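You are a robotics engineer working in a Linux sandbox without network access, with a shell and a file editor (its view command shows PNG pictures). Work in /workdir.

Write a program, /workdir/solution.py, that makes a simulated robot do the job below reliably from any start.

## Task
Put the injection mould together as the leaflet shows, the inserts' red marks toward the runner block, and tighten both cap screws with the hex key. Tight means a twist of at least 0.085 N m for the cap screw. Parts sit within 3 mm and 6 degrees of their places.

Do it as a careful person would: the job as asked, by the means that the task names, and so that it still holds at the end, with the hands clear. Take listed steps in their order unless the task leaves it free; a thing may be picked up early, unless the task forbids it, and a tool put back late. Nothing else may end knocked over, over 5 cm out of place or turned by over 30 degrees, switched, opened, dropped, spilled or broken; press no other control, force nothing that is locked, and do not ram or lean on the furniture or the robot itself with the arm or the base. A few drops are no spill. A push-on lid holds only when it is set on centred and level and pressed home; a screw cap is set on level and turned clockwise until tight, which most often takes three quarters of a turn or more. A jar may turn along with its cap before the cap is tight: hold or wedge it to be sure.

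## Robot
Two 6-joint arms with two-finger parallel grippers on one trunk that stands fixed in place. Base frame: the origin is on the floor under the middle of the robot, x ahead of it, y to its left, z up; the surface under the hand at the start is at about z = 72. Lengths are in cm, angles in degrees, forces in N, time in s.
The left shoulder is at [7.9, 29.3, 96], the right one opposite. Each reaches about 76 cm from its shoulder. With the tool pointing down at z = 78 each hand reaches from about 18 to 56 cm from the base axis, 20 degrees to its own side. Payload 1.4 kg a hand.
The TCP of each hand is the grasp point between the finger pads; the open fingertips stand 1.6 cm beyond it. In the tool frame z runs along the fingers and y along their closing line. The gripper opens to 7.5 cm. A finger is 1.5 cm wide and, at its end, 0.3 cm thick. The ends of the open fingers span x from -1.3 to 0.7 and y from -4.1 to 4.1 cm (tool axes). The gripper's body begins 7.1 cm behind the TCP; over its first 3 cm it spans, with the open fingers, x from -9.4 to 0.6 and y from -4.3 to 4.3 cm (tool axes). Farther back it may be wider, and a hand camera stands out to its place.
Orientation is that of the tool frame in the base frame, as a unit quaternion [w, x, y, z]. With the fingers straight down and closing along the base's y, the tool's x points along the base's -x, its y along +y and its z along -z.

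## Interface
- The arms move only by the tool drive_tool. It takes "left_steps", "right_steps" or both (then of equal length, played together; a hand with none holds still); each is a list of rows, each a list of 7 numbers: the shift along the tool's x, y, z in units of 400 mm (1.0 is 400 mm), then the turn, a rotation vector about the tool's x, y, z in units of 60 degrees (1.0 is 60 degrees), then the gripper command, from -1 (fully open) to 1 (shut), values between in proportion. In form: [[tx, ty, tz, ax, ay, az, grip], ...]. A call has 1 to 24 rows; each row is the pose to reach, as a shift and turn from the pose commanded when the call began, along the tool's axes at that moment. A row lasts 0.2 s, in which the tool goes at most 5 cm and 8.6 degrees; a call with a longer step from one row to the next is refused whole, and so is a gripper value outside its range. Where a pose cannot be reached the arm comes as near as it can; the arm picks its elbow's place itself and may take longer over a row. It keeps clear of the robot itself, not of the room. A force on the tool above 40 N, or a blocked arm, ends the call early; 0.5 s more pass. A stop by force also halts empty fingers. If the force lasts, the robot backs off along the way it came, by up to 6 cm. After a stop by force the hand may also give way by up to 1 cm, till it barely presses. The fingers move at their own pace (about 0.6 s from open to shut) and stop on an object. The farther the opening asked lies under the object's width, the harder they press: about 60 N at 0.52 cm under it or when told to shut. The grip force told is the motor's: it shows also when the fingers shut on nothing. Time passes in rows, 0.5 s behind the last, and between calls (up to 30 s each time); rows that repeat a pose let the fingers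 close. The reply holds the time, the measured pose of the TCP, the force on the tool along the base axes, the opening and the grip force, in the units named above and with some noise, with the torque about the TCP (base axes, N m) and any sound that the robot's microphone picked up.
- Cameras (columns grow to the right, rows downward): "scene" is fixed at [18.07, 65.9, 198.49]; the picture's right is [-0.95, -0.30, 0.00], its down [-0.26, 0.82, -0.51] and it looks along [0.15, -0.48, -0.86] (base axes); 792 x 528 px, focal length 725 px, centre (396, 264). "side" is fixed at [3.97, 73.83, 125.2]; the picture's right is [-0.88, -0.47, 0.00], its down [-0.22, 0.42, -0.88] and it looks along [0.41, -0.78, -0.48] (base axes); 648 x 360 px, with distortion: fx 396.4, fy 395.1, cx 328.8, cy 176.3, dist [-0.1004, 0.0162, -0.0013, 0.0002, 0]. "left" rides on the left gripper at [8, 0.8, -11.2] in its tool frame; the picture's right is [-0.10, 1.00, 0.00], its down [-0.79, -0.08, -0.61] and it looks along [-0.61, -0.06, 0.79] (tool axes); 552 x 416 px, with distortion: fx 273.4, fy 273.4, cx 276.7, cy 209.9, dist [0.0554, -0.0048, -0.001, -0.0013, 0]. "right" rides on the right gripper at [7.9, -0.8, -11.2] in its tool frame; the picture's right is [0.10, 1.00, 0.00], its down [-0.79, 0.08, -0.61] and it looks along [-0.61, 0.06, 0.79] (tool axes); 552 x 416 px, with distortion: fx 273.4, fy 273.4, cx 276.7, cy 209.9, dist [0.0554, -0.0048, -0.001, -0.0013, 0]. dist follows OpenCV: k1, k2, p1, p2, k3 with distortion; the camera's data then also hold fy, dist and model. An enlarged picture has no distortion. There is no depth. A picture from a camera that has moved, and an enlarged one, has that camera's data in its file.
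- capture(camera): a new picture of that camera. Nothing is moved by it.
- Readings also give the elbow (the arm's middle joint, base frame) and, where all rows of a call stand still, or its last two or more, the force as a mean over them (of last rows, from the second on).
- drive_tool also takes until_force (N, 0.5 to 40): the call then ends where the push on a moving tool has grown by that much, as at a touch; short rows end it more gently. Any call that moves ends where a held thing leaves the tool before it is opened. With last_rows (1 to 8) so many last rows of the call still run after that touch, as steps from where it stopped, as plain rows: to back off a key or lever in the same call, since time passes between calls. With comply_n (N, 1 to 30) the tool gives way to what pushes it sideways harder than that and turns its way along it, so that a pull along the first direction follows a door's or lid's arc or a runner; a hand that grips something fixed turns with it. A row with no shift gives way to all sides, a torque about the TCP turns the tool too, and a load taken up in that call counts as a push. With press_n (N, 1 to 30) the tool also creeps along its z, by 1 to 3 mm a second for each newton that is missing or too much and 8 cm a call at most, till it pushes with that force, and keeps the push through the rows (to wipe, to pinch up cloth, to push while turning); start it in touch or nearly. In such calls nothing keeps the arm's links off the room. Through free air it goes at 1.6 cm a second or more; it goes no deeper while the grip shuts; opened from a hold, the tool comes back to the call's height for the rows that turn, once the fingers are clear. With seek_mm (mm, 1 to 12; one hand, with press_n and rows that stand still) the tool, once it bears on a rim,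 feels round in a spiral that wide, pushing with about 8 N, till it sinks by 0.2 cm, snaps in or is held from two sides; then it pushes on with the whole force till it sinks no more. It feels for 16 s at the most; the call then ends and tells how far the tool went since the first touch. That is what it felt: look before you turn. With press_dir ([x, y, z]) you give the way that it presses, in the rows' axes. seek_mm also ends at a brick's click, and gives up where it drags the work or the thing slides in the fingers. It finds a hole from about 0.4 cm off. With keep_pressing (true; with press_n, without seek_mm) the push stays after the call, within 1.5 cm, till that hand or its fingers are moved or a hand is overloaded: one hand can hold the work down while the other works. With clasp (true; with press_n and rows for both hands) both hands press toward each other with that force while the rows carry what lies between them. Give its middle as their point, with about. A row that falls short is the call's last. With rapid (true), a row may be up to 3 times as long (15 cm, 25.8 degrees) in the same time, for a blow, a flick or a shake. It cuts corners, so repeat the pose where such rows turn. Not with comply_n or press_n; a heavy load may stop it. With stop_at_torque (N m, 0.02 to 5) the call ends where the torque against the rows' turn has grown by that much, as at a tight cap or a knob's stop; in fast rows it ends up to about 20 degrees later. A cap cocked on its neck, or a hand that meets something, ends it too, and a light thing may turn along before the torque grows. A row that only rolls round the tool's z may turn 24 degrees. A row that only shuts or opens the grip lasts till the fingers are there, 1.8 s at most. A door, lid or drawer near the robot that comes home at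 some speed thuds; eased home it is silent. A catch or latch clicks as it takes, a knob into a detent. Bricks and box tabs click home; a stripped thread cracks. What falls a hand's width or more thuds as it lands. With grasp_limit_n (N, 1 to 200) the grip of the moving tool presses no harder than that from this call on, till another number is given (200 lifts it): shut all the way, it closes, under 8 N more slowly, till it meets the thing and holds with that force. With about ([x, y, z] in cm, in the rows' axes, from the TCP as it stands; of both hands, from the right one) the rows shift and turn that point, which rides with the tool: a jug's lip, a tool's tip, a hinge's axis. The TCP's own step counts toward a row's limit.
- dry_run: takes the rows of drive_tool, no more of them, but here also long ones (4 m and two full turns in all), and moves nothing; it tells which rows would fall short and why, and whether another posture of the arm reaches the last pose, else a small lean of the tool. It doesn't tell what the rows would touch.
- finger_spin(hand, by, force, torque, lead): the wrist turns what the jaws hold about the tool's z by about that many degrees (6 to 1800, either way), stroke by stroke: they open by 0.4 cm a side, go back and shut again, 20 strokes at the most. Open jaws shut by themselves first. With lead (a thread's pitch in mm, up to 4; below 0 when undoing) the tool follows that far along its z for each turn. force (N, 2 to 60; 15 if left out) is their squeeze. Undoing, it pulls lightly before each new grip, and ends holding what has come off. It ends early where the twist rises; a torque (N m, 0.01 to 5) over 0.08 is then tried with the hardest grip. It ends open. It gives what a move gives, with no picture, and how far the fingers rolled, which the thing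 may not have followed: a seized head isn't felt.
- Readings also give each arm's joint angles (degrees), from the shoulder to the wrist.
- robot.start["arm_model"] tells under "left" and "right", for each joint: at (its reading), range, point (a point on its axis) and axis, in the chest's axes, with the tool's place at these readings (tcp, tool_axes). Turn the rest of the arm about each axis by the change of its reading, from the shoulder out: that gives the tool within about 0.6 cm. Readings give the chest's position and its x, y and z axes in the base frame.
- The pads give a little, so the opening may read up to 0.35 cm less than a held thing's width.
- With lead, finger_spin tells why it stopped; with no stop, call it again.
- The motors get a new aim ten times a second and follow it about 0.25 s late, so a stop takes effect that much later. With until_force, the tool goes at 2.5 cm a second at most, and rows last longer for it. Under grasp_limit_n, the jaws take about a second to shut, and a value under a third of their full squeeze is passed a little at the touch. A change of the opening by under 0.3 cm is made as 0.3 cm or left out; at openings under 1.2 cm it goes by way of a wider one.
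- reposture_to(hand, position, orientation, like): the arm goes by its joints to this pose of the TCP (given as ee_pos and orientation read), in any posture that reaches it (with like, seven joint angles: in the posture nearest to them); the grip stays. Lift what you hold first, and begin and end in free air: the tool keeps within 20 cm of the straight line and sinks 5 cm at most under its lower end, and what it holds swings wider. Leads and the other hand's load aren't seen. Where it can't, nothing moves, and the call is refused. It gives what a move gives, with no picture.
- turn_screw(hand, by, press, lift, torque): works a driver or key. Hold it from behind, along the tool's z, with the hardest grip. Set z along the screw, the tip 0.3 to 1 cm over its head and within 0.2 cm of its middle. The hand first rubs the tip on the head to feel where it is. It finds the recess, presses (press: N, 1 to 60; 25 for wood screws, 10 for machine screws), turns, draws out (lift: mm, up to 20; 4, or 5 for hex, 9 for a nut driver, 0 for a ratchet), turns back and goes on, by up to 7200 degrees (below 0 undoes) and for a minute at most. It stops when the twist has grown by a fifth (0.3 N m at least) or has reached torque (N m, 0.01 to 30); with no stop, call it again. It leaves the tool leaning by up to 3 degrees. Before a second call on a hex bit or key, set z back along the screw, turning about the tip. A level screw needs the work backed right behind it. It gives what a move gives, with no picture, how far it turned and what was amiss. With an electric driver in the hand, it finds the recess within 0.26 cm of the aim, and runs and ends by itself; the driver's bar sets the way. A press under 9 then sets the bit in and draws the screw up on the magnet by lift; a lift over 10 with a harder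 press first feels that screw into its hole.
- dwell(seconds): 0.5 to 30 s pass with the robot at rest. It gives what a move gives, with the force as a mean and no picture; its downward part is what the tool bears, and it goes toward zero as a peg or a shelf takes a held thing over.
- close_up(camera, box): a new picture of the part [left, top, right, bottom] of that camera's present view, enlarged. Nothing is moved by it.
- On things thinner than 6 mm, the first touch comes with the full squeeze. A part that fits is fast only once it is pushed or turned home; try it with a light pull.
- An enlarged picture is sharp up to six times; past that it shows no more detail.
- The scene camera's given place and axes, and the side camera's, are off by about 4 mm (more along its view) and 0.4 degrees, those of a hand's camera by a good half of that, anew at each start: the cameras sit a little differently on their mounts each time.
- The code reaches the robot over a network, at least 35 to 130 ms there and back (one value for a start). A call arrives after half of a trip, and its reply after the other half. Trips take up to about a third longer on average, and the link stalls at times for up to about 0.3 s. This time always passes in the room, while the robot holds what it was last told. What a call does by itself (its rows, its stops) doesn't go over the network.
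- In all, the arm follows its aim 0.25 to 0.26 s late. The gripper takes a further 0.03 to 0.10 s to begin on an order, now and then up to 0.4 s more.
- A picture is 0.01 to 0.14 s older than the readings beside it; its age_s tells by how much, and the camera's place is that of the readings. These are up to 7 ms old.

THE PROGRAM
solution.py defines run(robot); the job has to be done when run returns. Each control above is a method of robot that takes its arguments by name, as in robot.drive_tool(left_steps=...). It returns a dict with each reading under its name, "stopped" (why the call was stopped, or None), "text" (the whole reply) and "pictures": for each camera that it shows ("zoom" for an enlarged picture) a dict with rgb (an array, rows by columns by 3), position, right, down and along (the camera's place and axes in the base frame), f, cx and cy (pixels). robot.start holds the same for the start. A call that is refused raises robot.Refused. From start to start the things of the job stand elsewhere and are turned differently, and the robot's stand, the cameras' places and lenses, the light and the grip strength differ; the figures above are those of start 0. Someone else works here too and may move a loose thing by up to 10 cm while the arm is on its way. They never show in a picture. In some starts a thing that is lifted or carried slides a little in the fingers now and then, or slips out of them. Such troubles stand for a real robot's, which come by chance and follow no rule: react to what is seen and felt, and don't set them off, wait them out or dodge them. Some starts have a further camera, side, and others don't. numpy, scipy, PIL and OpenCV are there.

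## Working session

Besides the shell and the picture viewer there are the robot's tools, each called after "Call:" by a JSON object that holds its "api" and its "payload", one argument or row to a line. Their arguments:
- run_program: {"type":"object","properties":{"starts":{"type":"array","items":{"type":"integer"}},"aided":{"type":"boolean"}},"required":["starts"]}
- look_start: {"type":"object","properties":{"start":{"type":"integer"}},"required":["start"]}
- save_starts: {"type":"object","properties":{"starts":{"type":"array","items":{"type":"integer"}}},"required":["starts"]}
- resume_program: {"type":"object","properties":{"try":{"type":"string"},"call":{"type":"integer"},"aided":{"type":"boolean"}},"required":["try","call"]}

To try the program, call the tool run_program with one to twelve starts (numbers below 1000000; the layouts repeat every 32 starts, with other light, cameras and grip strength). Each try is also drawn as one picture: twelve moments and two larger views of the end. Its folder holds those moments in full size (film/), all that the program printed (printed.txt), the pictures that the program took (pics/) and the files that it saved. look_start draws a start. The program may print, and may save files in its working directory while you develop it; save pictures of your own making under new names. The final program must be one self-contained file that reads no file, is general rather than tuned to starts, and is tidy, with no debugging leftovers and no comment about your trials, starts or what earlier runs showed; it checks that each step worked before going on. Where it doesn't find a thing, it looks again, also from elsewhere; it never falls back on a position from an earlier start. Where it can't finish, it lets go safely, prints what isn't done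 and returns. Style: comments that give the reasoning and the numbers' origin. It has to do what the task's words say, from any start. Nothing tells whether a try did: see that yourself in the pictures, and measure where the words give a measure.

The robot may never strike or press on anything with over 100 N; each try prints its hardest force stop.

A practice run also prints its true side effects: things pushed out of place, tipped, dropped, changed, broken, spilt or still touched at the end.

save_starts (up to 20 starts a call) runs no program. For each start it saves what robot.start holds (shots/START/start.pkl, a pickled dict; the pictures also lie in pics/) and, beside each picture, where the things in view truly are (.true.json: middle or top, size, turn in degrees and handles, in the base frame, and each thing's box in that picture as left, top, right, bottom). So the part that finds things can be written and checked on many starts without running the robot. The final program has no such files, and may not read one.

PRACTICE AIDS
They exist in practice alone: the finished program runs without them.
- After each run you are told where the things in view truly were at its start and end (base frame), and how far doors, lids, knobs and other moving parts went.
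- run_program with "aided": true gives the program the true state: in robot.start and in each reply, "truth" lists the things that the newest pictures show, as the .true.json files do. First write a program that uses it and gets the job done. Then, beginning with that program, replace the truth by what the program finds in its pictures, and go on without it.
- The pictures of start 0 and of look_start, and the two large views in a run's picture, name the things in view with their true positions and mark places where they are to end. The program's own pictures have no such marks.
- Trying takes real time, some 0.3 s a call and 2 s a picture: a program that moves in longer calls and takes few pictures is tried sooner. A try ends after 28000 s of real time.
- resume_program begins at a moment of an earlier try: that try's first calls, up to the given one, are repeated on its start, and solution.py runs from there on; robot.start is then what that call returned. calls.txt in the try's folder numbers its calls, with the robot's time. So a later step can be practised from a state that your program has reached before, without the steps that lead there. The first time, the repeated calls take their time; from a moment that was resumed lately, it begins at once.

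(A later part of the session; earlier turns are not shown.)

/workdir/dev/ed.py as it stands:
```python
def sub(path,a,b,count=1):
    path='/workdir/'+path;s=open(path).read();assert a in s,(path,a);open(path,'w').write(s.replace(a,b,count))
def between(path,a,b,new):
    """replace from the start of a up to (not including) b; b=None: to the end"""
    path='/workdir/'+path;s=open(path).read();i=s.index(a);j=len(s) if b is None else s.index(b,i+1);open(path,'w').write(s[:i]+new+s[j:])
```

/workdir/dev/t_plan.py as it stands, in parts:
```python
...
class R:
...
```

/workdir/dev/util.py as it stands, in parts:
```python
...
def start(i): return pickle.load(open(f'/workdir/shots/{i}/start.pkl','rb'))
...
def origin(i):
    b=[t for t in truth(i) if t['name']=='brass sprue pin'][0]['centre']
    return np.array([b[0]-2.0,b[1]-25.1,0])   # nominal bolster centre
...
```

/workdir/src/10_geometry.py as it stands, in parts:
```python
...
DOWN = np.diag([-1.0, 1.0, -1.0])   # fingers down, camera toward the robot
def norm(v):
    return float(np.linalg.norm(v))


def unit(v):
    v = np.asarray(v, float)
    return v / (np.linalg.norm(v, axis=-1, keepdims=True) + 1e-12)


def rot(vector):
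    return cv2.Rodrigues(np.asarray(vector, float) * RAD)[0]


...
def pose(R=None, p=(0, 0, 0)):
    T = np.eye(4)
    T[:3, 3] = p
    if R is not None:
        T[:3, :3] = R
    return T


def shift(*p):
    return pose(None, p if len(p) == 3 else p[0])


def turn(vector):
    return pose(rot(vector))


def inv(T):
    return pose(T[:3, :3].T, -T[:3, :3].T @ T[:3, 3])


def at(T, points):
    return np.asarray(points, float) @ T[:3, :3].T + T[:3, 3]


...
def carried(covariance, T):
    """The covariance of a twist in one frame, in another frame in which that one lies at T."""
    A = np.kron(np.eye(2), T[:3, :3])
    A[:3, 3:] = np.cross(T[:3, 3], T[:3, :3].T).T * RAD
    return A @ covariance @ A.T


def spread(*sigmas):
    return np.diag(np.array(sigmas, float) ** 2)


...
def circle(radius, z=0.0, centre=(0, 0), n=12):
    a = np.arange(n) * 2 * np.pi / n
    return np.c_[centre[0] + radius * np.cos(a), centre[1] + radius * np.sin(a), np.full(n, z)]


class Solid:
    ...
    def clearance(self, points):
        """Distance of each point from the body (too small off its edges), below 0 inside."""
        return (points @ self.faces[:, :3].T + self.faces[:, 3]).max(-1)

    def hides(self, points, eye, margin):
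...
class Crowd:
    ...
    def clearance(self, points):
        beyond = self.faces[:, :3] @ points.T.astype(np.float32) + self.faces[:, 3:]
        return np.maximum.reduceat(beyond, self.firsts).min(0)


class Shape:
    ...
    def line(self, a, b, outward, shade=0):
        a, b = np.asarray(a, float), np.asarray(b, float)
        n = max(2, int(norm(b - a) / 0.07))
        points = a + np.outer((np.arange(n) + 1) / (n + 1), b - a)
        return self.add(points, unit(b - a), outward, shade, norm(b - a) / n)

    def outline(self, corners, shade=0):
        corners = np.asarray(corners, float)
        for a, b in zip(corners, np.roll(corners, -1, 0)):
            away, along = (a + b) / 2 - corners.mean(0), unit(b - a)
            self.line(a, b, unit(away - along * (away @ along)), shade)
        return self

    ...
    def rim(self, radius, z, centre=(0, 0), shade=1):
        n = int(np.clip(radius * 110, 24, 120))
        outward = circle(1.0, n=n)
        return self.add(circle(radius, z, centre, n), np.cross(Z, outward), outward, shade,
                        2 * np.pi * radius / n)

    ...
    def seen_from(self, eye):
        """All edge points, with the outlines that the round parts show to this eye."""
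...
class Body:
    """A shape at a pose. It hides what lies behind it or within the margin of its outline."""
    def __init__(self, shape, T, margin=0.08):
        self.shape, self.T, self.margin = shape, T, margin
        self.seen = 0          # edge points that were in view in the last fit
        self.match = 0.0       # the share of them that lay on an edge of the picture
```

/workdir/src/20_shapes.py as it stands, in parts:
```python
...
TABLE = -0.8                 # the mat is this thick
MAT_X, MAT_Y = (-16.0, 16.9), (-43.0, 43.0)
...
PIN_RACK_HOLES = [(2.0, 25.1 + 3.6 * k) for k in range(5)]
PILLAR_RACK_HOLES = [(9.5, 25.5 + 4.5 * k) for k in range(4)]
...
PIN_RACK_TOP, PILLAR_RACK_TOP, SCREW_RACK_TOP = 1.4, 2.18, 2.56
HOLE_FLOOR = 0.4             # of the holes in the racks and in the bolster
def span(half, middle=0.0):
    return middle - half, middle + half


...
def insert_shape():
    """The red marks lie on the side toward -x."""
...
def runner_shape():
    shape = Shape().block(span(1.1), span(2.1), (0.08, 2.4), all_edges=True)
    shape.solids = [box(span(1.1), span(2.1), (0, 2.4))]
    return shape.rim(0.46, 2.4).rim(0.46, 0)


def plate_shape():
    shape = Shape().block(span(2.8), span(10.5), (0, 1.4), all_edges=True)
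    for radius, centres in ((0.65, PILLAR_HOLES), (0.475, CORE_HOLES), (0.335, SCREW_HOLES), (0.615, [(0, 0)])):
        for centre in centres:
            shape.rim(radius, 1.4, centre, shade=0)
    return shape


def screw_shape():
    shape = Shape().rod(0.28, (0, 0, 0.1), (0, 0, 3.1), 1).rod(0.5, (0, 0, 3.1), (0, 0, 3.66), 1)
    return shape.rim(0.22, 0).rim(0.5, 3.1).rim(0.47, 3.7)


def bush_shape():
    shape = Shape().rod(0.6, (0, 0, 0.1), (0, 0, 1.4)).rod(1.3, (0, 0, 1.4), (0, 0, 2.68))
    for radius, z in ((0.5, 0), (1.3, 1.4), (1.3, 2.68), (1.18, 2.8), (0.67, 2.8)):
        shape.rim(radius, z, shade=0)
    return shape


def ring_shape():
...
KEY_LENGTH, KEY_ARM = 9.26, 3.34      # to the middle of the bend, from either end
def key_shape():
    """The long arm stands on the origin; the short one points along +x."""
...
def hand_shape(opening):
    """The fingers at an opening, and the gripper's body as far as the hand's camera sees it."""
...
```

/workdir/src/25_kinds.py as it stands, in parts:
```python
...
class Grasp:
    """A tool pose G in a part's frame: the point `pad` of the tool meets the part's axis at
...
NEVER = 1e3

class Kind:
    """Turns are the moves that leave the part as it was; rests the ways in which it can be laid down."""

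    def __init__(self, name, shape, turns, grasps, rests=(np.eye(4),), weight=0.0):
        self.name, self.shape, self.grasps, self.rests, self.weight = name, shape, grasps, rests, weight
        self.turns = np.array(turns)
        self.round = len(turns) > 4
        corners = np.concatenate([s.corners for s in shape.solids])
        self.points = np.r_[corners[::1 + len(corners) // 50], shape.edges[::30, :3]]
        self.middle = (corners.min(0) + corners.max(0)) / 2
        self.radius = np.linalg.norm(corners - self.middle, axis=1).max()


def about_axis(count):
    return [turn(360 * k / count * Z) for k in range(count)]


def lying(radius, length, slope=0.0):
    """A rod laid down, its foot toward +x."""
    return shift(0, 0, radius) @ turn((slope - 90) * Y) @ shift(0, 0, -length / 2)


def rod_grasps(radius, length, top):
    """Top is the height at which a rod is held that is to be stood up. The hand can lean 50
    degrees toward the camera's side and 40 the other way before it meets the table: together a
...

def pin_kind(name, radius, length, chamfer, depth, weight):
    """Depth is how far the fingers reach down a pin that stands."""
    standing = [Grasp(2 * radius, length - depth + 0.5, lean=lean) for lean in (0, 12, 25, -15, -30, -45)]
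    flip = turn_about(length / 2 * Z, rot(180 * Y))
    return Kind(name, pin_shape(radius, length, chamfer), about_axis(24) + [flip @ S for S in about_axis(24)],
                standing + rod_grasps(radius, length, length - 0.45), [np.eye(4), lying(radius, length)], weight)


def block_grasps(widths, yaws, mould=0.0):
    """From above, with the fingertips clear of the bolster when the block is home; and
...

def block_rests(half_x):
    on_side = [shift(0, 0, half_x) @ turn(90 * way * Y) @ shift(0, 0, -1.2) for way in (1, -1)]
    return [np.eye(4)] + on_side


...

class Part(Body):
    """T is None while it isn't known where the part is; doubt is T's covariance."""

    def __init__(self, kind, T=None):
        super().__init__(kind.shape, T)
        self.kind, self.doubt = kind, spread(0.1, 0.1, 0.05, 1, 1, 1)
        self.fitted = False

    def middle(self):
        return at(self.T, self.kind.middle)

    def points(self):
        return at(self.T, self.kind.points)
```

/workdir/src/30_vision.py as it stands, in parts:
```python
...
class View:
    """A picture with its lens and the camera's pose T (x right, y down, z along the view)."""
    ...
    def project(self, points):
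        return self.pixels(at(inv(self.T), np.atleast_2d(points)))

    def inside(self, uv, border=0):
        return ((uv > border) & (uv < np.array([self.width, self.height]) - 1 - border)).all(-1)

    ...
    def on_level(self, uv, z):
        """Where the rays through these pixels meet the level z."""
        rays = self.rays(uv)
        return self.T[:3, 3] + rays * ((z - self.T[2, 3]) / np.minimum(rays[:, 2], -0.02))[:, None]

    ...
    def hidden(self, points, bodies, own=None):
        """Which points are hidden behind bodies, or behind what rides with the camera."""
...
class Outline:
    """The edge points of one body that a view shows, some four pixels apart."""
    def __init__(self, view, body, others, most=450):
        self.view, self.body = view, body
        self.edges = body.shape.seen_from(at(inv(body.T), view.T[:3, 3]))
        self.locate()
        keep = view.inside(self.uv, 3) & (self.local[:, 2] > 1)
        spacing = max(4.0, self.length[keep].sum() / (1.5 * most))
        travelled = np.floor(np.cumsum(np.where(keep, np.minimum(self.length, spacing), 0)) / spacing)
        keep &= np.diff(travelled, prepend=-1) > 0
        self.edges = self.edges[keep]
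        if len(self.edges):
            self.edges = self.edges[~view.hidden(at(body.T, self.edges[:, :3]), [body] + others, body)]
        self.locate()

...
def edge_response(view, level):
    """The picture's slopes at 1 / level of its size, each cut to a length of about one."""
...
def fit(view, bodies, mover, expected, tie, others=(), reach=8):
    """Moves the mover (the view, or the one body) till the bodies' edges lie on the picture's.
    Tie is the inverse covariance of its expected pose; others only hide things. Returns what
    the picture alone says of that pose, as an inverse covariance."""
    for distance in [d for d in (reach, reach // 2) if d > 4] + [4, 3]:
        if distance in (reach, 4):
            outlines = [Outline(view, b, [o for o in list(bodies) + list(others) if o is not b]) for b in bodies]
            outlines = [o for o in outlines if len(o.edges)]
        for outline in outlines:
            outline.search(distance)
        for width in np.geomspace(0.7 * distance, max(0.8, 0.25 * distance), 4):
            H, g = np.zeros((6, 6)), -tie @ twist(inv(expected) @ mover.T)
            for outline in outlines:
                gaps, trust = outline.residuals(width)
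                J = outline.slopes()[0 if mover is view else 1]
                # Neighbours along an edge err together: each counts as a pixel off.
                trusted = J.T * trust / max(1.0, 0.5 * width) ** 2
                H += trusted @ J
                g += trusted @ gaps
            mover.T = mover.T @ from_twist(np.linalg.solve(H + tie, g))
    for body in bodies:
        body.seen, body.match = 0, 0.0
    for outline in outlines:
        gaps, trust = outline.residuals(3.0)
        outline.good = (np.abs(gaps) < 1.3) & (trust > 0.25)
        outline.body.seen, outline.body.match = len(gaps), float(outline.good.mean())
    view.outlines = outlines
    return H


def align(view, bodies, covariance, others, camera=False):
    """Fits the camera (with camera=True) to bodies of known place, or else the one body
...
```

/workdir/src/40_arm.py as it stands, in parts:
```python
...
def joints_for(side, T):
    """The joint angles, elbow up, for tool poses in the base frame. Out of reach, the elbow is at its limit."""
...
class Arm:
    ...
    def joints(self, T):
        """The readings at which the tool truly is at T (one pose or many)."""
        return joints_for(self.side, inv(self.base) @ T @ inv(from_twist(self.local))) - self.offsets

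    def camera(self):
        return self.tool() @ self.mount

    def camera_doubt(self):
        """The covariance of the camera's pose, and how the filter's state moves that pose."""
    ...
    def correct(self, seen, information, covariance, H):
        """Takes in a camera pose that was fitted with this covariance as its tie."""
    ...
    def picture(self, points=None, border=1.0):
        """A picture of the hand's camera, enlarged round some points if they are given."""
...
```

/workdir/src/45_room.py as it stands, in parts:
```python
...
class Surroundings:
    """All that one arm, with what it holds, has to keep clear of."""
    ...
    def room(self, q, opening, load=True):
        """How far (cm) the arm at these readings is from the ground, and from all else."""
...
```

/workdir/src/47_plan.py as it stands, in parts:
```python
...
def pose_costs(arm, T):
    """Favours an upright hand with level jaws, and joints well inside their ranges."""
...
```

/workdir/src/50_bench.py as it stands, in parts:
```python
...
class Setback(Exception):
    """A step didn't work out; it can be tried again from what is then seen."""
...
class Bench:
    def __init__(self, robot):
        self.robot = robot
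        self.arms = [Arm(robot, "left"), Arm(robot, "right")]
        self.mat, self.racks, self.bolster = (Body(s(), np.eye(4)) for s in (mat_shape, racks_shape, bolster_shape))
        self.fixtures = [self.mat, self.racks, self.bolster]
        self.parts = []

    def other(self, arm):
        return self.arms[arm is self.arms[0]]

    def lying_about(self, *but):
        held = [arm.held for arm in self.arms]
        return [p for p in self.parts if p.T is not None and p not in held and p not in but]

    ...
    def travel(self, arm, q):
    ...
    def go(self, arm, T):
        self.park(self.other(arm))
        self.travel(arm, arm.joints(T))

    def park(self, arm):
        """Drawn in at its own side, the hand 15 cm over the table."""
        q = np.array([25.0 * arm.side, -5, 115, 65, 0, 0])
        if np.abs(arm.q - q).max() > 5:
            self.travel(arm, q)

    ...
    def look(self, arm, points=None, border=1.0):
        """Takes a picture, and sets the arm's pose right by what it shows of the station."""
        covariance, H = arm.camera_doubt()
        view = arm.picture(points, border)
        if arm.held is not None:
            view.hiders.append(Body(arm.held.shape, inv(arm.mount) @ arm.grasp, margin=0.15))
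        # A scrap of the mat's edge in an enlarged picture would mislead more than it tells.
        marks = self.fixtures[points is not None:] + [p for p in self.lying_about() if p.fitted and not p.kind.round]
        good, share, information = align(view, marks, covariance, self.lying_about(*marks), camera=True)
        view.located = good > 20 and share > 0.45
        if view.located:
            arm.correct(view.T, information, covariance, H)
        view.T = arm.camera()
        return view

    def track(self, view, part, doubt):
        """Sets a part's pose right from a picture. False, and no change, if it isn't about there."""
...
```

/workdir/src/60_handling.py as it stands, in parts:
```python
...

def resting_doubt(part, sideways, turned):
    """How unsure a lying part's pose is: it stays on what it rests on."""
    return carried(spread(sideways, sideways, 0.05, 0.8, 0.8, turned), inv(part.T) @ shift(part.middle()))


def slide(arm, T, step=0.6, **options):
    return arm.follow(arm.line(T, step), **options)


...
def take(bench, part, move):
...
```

View /tmp/a.png

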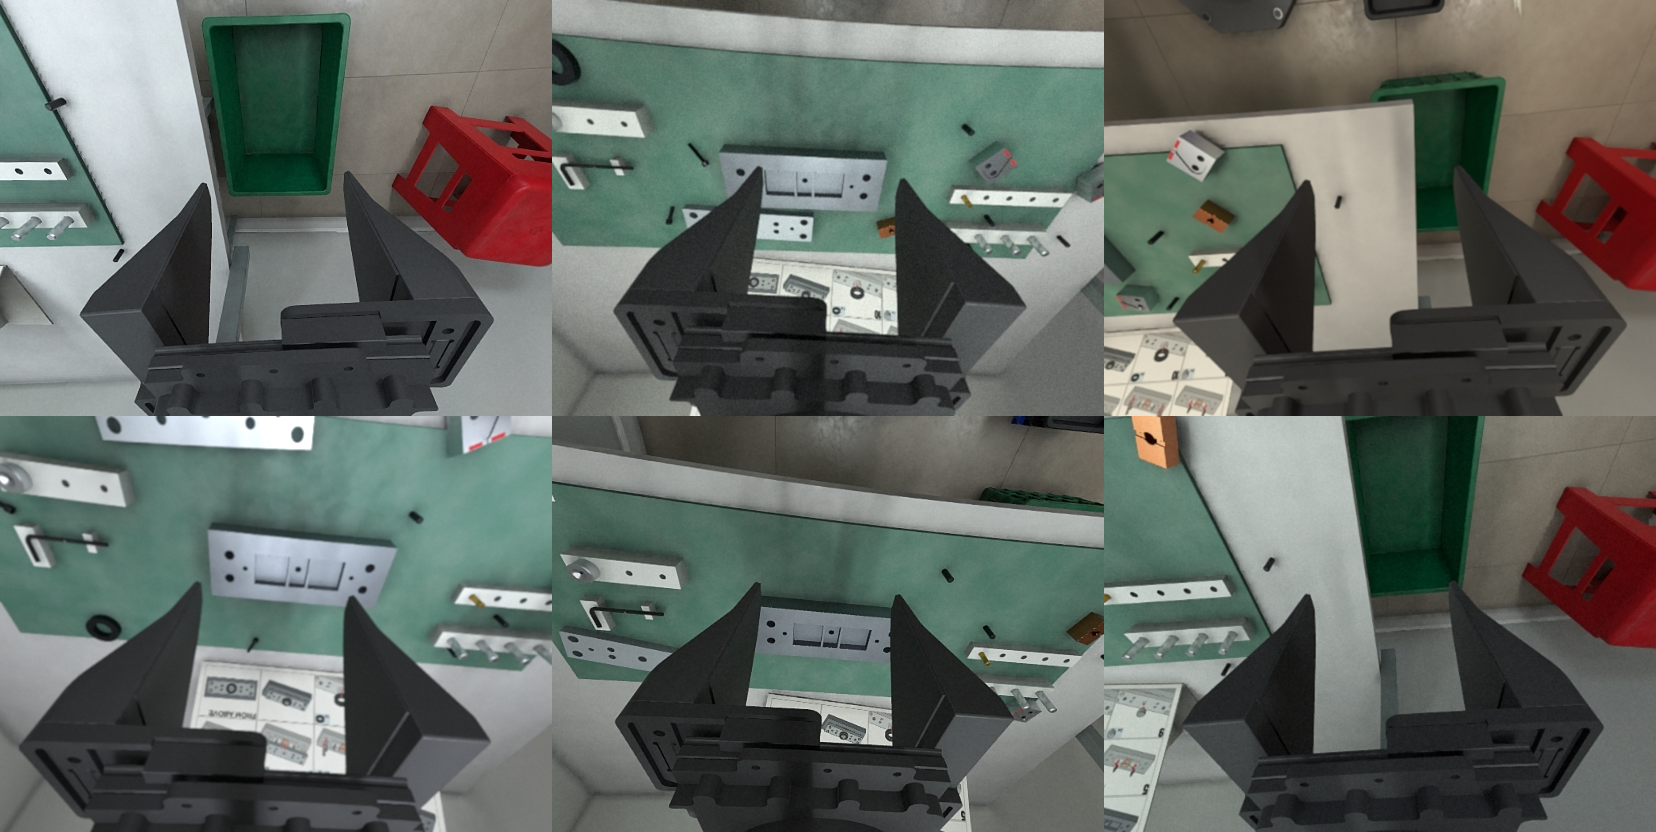

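View /tmp/b.png

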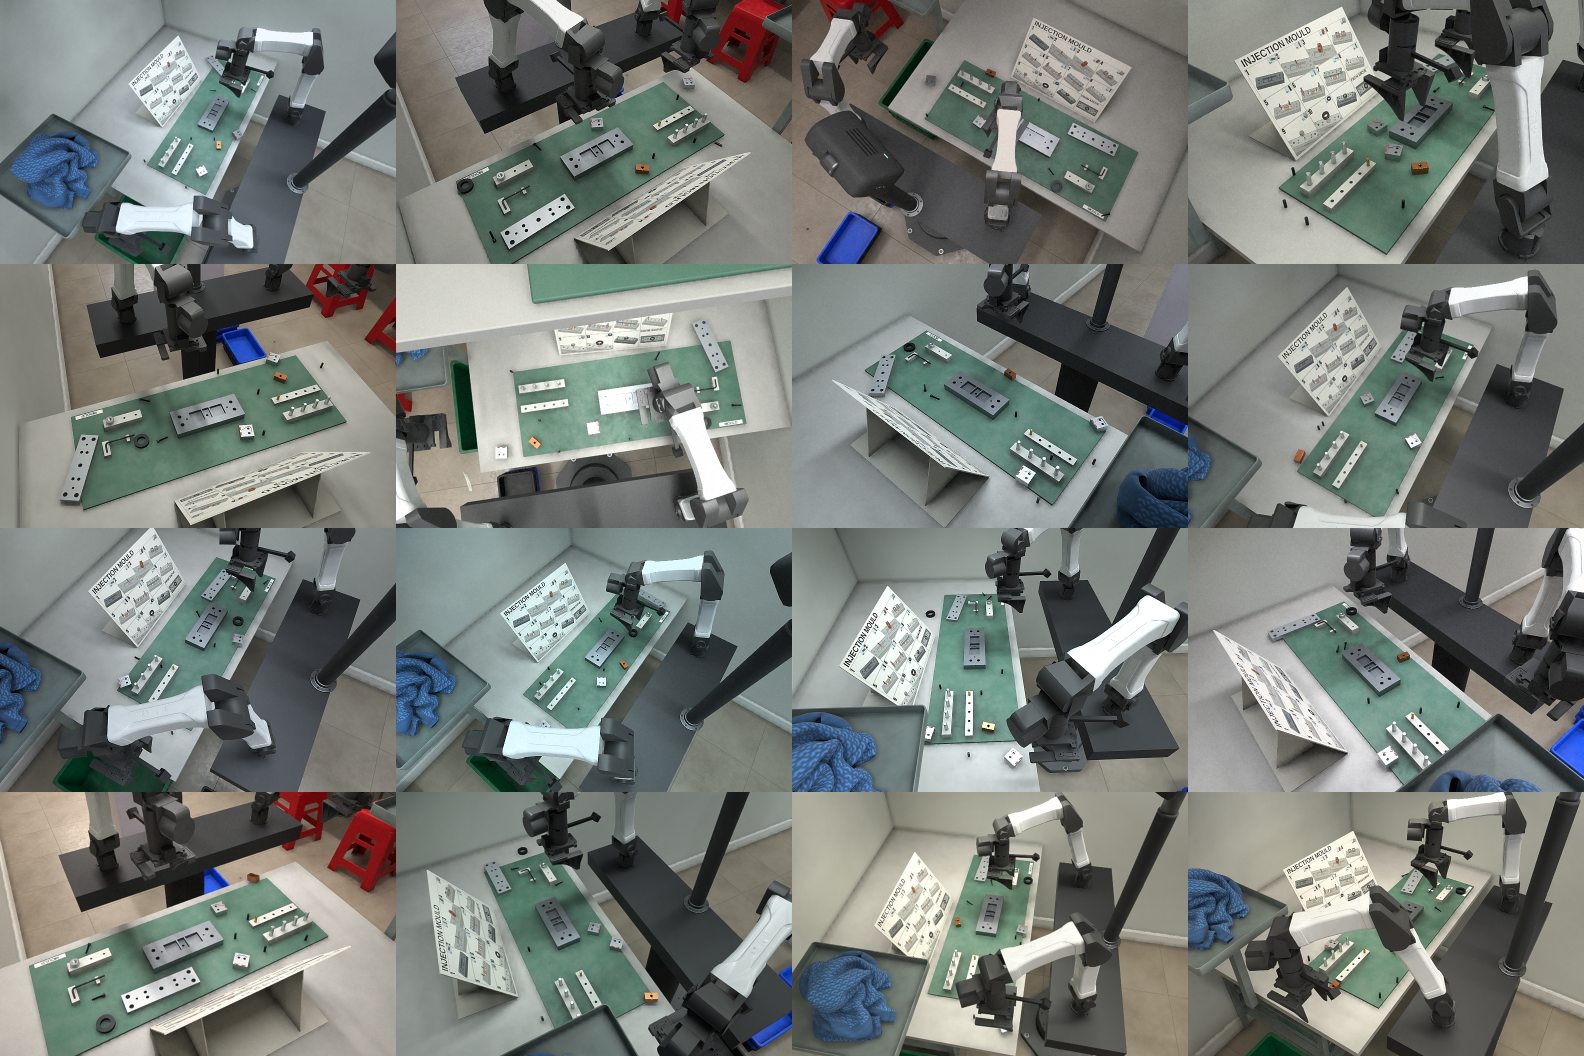

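```bash
cd /workdir && cat > src/55_finding.py <<'E'
# ---------------------------------------------------------------- finding the station and the parts

TABLE_AREA = ((-19.5, 24.0), (-56.0, 54.0))     # where a loose part can be, in front of the leaflet
DIRECTIONS = 8


class Evidence:
    """For each pixel and each direction, how much speaks for an edge there that nothing known explains."""

    def __init__(self, view, level, outlined=(), covered=()):
        self.view, self.level = view, level
        angles = np.arange(DIRECTIONS) * np.pi / DIRECTIONS
        across = (edge_response(view, level) @ np.float32([np.cos(angles), np.sin(angles)])) ** 2
        known = np.zeros(across.shape[:2], np.uint8)
        for body in outlined:
            for u, v in self.pixels(Outline(view, body, [], most=3000).uv):
                cv2.circle(known, (int(u), int(v)), 3, 1, -1)
        for body, T in [(b, b.T) for b in covered] + [(b, view.T @ b.T) for b in view.hiders]:
            for solid in body.shape.solids:
                if at(inv(view.T) @ T, solid.corners)[:, 2].min() > 1:
                    hull = cv2.convexHull(self.pixels(view.project(at(T, solid.corners))))
                    cv2.polylines(cv2.fillConvexPoly(known, hull, 1), [hull], True, 1, 7)
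        across[known > 0] = 0
        self.across = cv2.dilate(across, np.ones((3, 3)))
        # An edge of a shape gains where the picture has one, and loses where the picture is plain.
        gain = np.where(known[..., None] > 0, -0.1, self.across - 0.35).transpose(2, 0, 1)
        self.border = 60
        self.gain = np.pad(gain, ((0, 0), (self.border,) * 2, (self.border,) * 2), constant_values=-0.1).astype(np.float32)

    def pixels(self, uv):
        return np.round((uv + 0.5) / self.level - 0.5).astype(np.int32)

    def has_corners(self, points, reach):
        """Whether edges of two directions lie within reach (cm) of each point: a shadow's or a table's edge has one."""
        found = []
        for point, (u, v) in zip(points, self.pixels(self.view.project(points))):
            n = int(reach * self.view.scale(point) / self.level)
            best = self.across[max(v - n, 0):v + n + 1, max(u - n, 0):u + n + 1].max((0, 1), initial=0)
            found.append(np.minimum(best, np.roll(best, DIRECTIONS // 2)).max() > 0.42)
        return np.array(found, bool)

    def scores(self, shape, poses, reach):
        """How well a shape fits at each pose, shifted across the view by up to reach (cm); and those shifted poses."""
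        view, eye, middle = self.view, self.view.T[:3, 3], poses[:, :3, 3].mean(0)
        eyes = np.einsum("hji,hj->hi", poses[:, :3, :3], eye - poses[:, :3, 3])
        edges = np.array([visible_edges(shape, tuple(e)) for e in np.round(6 * unit(eyes)).tolist()])
        local = inv(view.T) @ poses
        begin, end = (view.pixels((p @ local[:, :3, :3].transpose(0, 2, 1) + local[:, None, :3, 3]).reshape(-1, 3))
                      for p in (edges[..., :3], edges[..., :3] + edges[..., 3:]))
        along, scale = end - begin, view.scale(middle)
        direction = np.round(np.arctan2(-along[:, 0], along[:, 1]) / np.pi * DIRECTIONS).astype(int) % DIRECTIONS
        n = min(int(reach * scale / self.level / 2) + 1, self.border // 4)
        _, rows, columns = self.gain.shape
        u, v = np.clip(self.pixels(begin) + self.border, 2 * n, (columns - 1 - 2 * n, rows - 1 - 2 * n)).T
        shifts = 2 * np.array(list(itertools.product(range(-n, n + 1), repeat=2)))
        index = ((direction * rows + v) * columns + u).astype(np.int32)[:, None] + (shifts @ (1, columns)).astype(np.int32)
        length = (np.linalg.norm(along, axis=1) / scale).astype(np.float32).reshape(len(poses), 1, -1)
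        total = (length @ self.gain.take(index).reshape(len(poses), -1, len(shifts)))[:, 0]
        moved = poses.copy()
        moved[:, :3, 3] = view.on_level(view.project(middle) + self.level * shifts, middle[2])[total.argmax(1)] - middle + poses[:, :3, 3]
        return total.max(1), moved


@functools.lru_cache(None)
def visible_edges(shape, toward):
    """Sixty-four pieces (beginning, extent) of the edges that a shape shows to a far eye."""
    eye = 30 * unit(toward)
    edges = shape.seen_from(eye)
    edges = edges[::max(1, len(edges) // 400)] * np.r_[np.ones(10), max(1, len(edges) // 400)]
    for solid in shape.solids:
        edges = edges[~solid.hides(edges[:, :3], eye, -0.04)]
    way = np.cumsum(edges[:, 10])
    picked = edges[np.searchsorted(way, (np.arange(64) + 0.5) / 64 * way[-1])]
    return np.c_[picked[:, :3], picked[:, 3:6] * way[-1] / 64]


def find_station(bench):
    """Looks for the bolster with the right hand's camera, and takes the station's frame from it."""
    arm = bench.arms[1]
    for y, lean in ((-16, 15), (-8, 22), (-26, 8)):
        bench.travel(arm, joints_for(arm.side, pose(rot(-lean * Y) @ DOWN, (33, y, 97))))
        view = arm.picture()
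        evidence, found = Evidence(view, 2), []
        grid = np.array([(x, y, 0) for x in range(-15, 16, 3) for y in range(-24, 25, 3)], float)
        for spot in grid[view.inside(view.project(grid), 20)]:
            poses = np.array([pose(rot(yaw * Z), spot) for yaw in range(-24, 25, 3)])
            scores, poses = evidence.scores(bench.bolster.shape, poses, 1.8)
            found.append((scores.max(), poses[scores.argmax()]))
        guess = arm.base
        for _, T in sorted(found, key=lambda f: -f[0])[:3]:
            view.T = inv(T) @ guess @ inv(arm.base) @ arm.camera()
            good, share, _ = align(view, bench.fixtures, spread(0.7, 0.7, 1, 2, 2, 2), [], camera=True)
            if good > 150 and share > 0.65:
                for each in bench.arms:
                    each.base = inv(T) @ guess
                covariance, H = arm.camera_doubt()
                arm.correct(view.T, _, covariance, H)
                return
    raise Setback("the bolster is nowhere to be seen")


def support(bench, points):
    """The height of what lies under each point: the table, the mat, or the top of what is fixed on it."""
    level = np.full(len(points), TABLE)
    for body in bench.fixtures + [p for p in bench.parts if p.fitted and not p.kind.round]:
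        for solid in body.shape.solids:
            corners = at(body.T, solid.corners)
            over = ((points[:, :2] > corners[:, :2].min(0)) & (points[:, :2] < corners[:, :2].max(0))).all(1)
            level[over] = np.maximum(level[over], corners[:, 2].max())
    return level


def way_off_mat(point, reach):
    """The direction across the mat's edge, if that is within reach of the point."""
    beyond = np.array([MAT_X[0] - point[0], point[0] - MAT_X[1], MAT_Y[0] - point[1], point[1] - MAT_Y[1]])
    return (-X, X, -Y, Y)[beyond.argmax()] if abs(beyond.max()) < reach else None


def guesses(evidence, kinds, spot, reach, count=1):
    """The likeliest (score, kind, pose) of a part that is seen against this spot of the ground."""
    eye, found = evidence.view.T[:3, 3], []
    for kind in kinds:
        poses = kind.lies
        outward = way_off_mat(spot, min(kind.radius, 6) + 1)
        if outward is not None:
            # A part across the mat's edge is tilted, by 20 degrees at the most.
            steps = (0, 4, 8, 13) if kind is PLATE else (0, 9, 18)
            poses = np.concatenate([turn(tilt * np.cross(Z, outward)) @ poses for tilt in steps])
        middles = poses[:, :3, :3] @ kind.middle
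        heights = middles[:, 2] + poses[:, 2, 3]
        poses = poses.copy()
        poses[:, :3, 3] = spot + np.outer(heights, (eye - spot) / (eye - spot)[2]) - middles
        scores, poses = evidence.scores(kind.shape, poses, reach)
        for _ in range(count):
            best = scores.argmax()
            found.append((scores[best], kind, poses[best]))
            alike = np.einsum("hij,sij->hs", poses[:, :3, :3], (poses[best] @ kind.turns)[:, :3, :3]).max(1) > 2.92
            scores[alike] = -np.inf
    return sorted(found, key=lambda f: -f[0])


def resting_doubt(part, sideways, turned, upward=0.05):
    """How unsure a lying part's pose is: it stays on what it rests on, and that is level except at the mat's edge."""
    tilted = 0.8 if way_off_mat(part.middle(), part.kind.radius) is None else max(0.8, turned / 1.5)
    return carried(spread(sideways, sideways, upward, tilted, tilted, turned), inv(part.T) @ shift(part.middle()))


def identify(bench, arm, points, least):
    """Takes an enlarged picture round some points, and settles which missing part lies there and how."""
    view = arm.picture(points, 1.2)
    eye, middle = view.T[:3, 3], (points.min(0) + points.max(0)) / 2
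    spot = view.on_level(view.project(middle), points[:, 2].min())[0]
    evidence = Evidence(view, max(1.0, view.scale(middle) / 15), bench.fixtures, bench.lying_about())
    missing = {p.kind: p for p in bench.parts if p.T is None}
    fits = []
    for score, kind, T in guesses(evidence, missing, spot, 1.0, 4)[:6]:
        part = missing[kind]
        part.T = T
        if score > 0 and bench.track(view, part, resting_doubt(part, 0.15, 4, 0.15)):
            skin = at(part.T, kind.skin)
            for _ in range(3):      # along the line of sight, till it rests on something
                sink = (eye - part.middle()) / (eye - part.middle())[2] * (support(bench, skin) - skin[:, 2]).max()
                part.T, skin = shift(sink) @ part.T, skin + sink
            if bench.track(view, part, resting_doubt(part, 0.05, 2)) and part.match > least:
                fits.append(((part.match - 0.5) * part.length, part, part.T))
        part.T = None
    if fits:
        _, part, T = max(fits, key=lambda f: f[0])
        part.T = T
        return part
    return None


def in_plain_view(view, points, bodies=()):
    uv = view.project(points)
    near = np.linalg.norm(points - view.T[:3, 3], axis=1) < 42
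    return near & view.inside(uv, 14) & (uv[:, 1] < 0.55 * view.height) & ~view.hidden(points, list(bodies))


def detect(bench, arm, view, least):
    """Finds what missing parts this picture shows: in their racks first, then lying loose."""
    for part in [p for p in bench.parts if p.T is None]:
        for T in part.kind.homes:
            points = at(T, part.kind.points)
            if in_plain_view(view, points).mean() > 0.9 and all(norm(p.middle() - at(T, part.kind.middle)) > 1 for p in bench.lying_about()):
                part.T = T
                if bench.track(arm.picture(points), part, spread(0.15, 0.15, 0.05, 1, 1, 1)) and part.match > least - 0.05:
                    break
                part.T = None
    kinds = {p.kind for p in bench.parts if p.T is None and (p.lost or not p.kind.homes)}
    evidence = Evidence(view, 1, bench.fixtures, bench.lying_about())
    spots = table_grid(bench, 2.0)
    spots = spots[in_plain_view(view, spots)]
    found = [g for spot in spots[evidence.has_corners(spots, 1.8)] for g in guesses(evidence, kinds, spot, 1.1)[:1]]
    tried = []
    for score, kind, T in sorted(found, key=lambda f: -f[0]):
        middle = at(T, kind.middle)
        taken = any(min(s.clearance(at(inv(p.T), middle)) for s in p.shape.solids) < 0.8 for p in bench.lying_about())
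        if score > 0.6 and not taken and all(norm(middle - other) > 1.5 for other in tried) and len(tried) < 12:
            tried.append(middle)
            if any(p.T is None for p in bench.parts):
                identify(bench, arm, at(T, kind.points), least)


def table_grid(bench, step):
    grid = np.array([(x, y, 0) for x in np.arange(*TABLE_AREA[0], step) for y in np.arange(*TABLE_AREA[1], step)])
    grid[:, 2] = support(bench, grid)
    return grid


def look_toward(bench, spot, chance, variety):
    """Takes a camera to where it has the spot 26 cm off and clear of the fingers. Returns its arm, or None."""
    options = []
    for arm in bench.arms:
        sight = at(arm.mount, 26 * unit([0, -0.42, 1]))
        poses = np.array([pose(R, spot - R @ sight) for R in
                          (rot(yaw * Z) @ rot(-lean * Y) @ DOWN for yaw in range(-120, 121, 15) for lean in (-12, 0, 12, 24, 36))])
        costs = pose_costs(arm, poses) + variety * chance.random(len(poses)) + np.abs(arm.joints(poses) - arm.q).max(1) / 150
        options += [(cost, arm, T) for cost, T in zip(costs, poses) if cost < NEVER and T[2, 3] > 9]
    for _, arm, T in sorted(options, key=lambda o: o[0])[:30]:
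        bench.park(bench.other(arm))
        if min(Surroundings(bench, arm).room(arm.joints(T), arm.opening)) > 3:
            bench.go(arm, T)
            return arm
    return None


def search(bench, enough, near, rounds=3):
    """Looks over the table, from a place outward, till enough() has been found. Each round
    looks from other sides, and is a little less particular."""
    cells = table_grid(bench, 3.0)
    neighbours = np.linalg.norm(cells[:, None] - cells, axis=2) < 9
    for count in range(rounds):
        unseen = np.ones(len(cells), bool)
        while unseen.sum() > 3 and not enough():
            worth = (neighbours @ unseen.astype(float)) * unseen * np.exp(-np.linalg.norm(cells - near, axis=1) / 20)
            spot = cells[worth.argmax()]
            unseen &= np.linalg.norm(cells - spot, axis=1) > 5
            arm = look_toward(bench, spot, bench.chance, 2.5 * count)
            if arm is not None:
                view = bench.look(arm)
                detect(bench, arm, view, 0.68 - 0.06 * count)
                unseen &= ~in_plain_view(view, cells + Z, bench.fixtures[1:] + bench.lying_about())
    return enough()
E
./p - <<'E'
from ed import *
between('src/60_handling.py','def resting_doubt','def slide(','')
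sub('src/30_vision.py','''        body.seen, body.match = 0, 0.0
''','''        body.seen, body.match, body.length = 0, 0.0, 0.0
''')
sub('src/30_vision.py','''float(outline.good.mean())
''','''float(outline.good.mean())
        outline.body.length = len(gaps) * outline.spacing / view.scale(outline.body.T[:3, 3])
''')
sub('src/30_vision.py','''        spacing = max(4.0,''','''        self.spacing = spacing = max(4.0,''')
sub('src/10_geometry.py','''        self.match = 0.0       # the share''','''        self.length = 0.0      # of the edges that they stand for
        self.match = 0.0       # the share''')
sub('src/20_shapes.py','''    return shape.rim(0.46, 2.4).rim(0.46, 0)''','''    for x, y in itertools.product((-1, 1), span(0.23)):      # the groove across its top
        shape.line((0.45 * x, y, 2.4), (1.1 * x, y, 2.4), Y).line((1.1 * x, y, 2.4), (1.1 * x, y, 2.2), Y)
        shape.line((1.1 * x, y, 2.2), (1.1 * x, 0, 2.2), Z)
    return shape.rim(0.46, 2.4).rim(0.46, 0)''')
K='src/25_kinds.py'
between(K,'class Kind:','def about_axis','''class Kind:
    """Turns are the moves that leave the part as it was; rests the ways in which it can be laid
    down, and falls further ones in which it may be found; homes its places in the racks."""

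    def __init__(self, name, shape, turns, grasps, weight, rests=(np.eye(4),), falls=(), homes=()):
        self.name, self.shape, self.grasps, self.weight, self.rests, self.homes = name, shape, grasps, weight, rests, homes
        self.turns = np.array(turns)
        self.round = len(turns) > 4
        corners = np.concatenate([s.corners for s in shape.solids])
        self.points = np.r_[corners[::1 + len(corners) // 50], shape.edges[::30, :3]]
        self.middle = (corners.min(0) + corners.max(0)) / 2
        self.radius = np.linalg.norm(corners - self.middle, axis=1).max()
        self.skin = np.concatenate([np.linspace(a, b, int(norm(b - a) / 0.3) + 2) for s in shape.solids
                                    for a, b in s.corners[ConvexHull(s.corners).simplices[:, :2]]])
        # Every way of lying on a level top, in turns that move no point by over 0.45 cm.
        lies = []
        for rest in (*rests, *falls):
            alike = np.isclose((rest @ self.turns)[:, 2, :3], rest[2, :3], atol=0.01).all(1).sum()
            count = 1 if alike > 4 else max(int(14 * self.radius), 30) // alike
            lies += [turn(360 / alike * k / count * Z) @ rest for k in range(count)]
        self.lies = np.array(lies)


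''')
sub(K,'def pin_kind(name, radius, length, chamfer, depth, weight):','def pin_kind(name, radius, length, chamfer, depth, weight, holes=()):')
sub(K,'[np.eye(4), lying(radius, length)], weight)','weight,\n                [np.eye(4), lying(radius, length)], homes=[shift(*hole, HOLE_FLOOR) for hole in holes])')
between(K,'def block_rests','class Part','''def on_sides(half, axis):
    return [shift(0, 0, half) @ turn(90 * way * axis) @ shift(0, 0, -1.2) for way in (1, -1)]


def upside_down(height):
    return shift(0, 0, height) @ turn(180 * Y)


LEANS = (0, 15, -15, -28, -40)
# Weights are those of steel, brass and copper of these sizes.
BRASS = pin_kind("brass sprue pin", 0.4, 3.4, 0.1, 1.0, 0.15, PIN_RACK_HOLES)
CORE = pin_kind("core pin", 0.4, 2.6, 0.1, 0.9, 0.1)
PILLAR = pin_kind("guide pillar", 0.6, 5.6, 0.15, 1.8, 0.5, PILLAR_RACK_HOLES)
RUNNER = Kind("runner block", runner_shape(), about_axis(2), block_grasps((4.2, 2.2), (0, 90)), 1.8,
              [np.eye(4), on_sides(1.1, Y)[0]], [upside_down(2.4), on_sides(2.1, X)[0]])
# In the mould the runner block leaves no room for a finger on the red side.
INSERT = Kind("cavity insert", insert_shape(), about_axis(1), block_grasps((4.2, 4.2), (0, 90, 180, 270), NEVER), 3.2,
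              [np.eye(4), *on_sides(2.1, Y)], [upside_down(2.4), *on_sides(2.1, X)])
PLATE = Kind("mould plate", plate_shape(), about_axis(2),
             [Grasp(5.6, 0.75 + abs(lean) / 200, yaw=90, lean=lean) for lean in LEANS], 8.0)
SCREW = Kind("cap screw", screw_shape(), about_axis(24),
             rod_grasps(0.5, 3.7, 3.4) + [Grasp(1.0, 3.4, (0, 0, 1.35), lean=lean) for lean in (0, 15, -15)], 0.1,
             [lying(0.39, 3.7, -4)])
BUSH = Kind("sprue bush", bush_shape(), about_axis(24), [Grasp(2.6, 2.2, lean=lean) for lean in LEANS], 0.6,
            homes=[shift(-7.5, -30.5, SCREW_RACK_TOP - 1.4)])
RING = Kind("locating ring", ring_shape(), about_axis(24),
            [Grasp(4.8, 0.7 + abs(lean) / 200, lean=lean) for lean in LEANS], 1.0)
KEY_HOME = pose(np.array([X, Z, -Y]).T, (-0.67, -24.23, 1.6))
KEY = Kind("hex key", key_shape(), about_axis(1), [], 0.25, [lying(0.27, KEY_LENGTH) @ turn(90 * way * Z) for way in (1, -1)],
           homes=[KEY_HOME])
PARTS = [BRASS, RUNNER] + [INSERT] * 2 + [CORE] * 4 + [PILLAR] * 4 + [PLATE] + [SCREW] * 2 + [BUSH, RING, KEY]


''')
sub(K,'        self.fitted = False\n','        self.fitted = self.lost = False\n')
sub('src/50_bench.py','''        self.parts = []
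''','''        self.parts = [Part(kind) for kind in PARTS]
        self.chance = np.random.default_rng(0)
        for arm in self.arms:       # a first guess, till the station has been found: in the middle of the arms' reach
            arm.base = shift(-44, 14, -72.8)
''')
sub('src/55_finding.py','''            good, share, _ = align(''','''            good, share, information = align(''')
sub('src/55_finding.py','''                covariance, H = arm.camera_doubt()
                arm.correct(view.T, _, covariance, H)''','''                arm.correct(view.T, information, *arm.camera_doubt())''')
sub('src/55_finding.py','view.T = inv(T) @ guess @ inv(arm.base) @ arm.camera()','view.T = inv(T) @ arm.camera()')
sub('src/55_finding.py','''        guess = arm.base
''','')
sub('src/55_finding.py','''                for each in bench.arms:
                    each.base = inv(T) @ guess
''','''                bench.arms[0].base = arm.base = inv(T) @ arm.base
''')
E
./p - <<'E'
from lib import *
for k in set(PARTS): print(k.name,len(k.lies),len(k.skin))
from t_plan import R
# offline: start pictures
for i in (2,14,21):
    b=Bench(R(i));arm=b.arms[1];v=View(start(i)['pictures']['right'],arm.camera());v.hiders=[Body(hand_shape(7.5),inv(arm.mount),.12)]
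    arm.picture=lambda *a:v;b.travel=lambda *a:None;t=time.time()
    try: find_station(b);print(i,origin(i),-arm.base[:3,3],time.time()-t,[(x.seen,round(x.match,2)) for x in b.fixtures])
    except Setback as e: print(i,e)
E
```

```text
brass sprue pin 16 275
cavity insert 264 338
mould plate 76 530
guide pillar 20 452
locating ring 1 825
hex key 142 855
core pin 16 244
runner block 110 164
cap screw 30 414
sprue bush 1 500
2 [ 44.5 -14.5   0. ] [ 44.47 -14.37  72.78] 0.22663378715515137 [(363, 0.98), (248, 0.92), (199, 0.85)]
14 [39.5 -9.5  0. ] [39.44 -9.26 72.95] 0.22853827476501465 [(195, 0.83), (279, 0.91), (246, 0.88)]
21 [49.5 -9.5  0. ] [49.84 -9.56 72.75] 0.22635388374328613 [(313, 1.0), (246, 0.89), (161, 0.91)]
```

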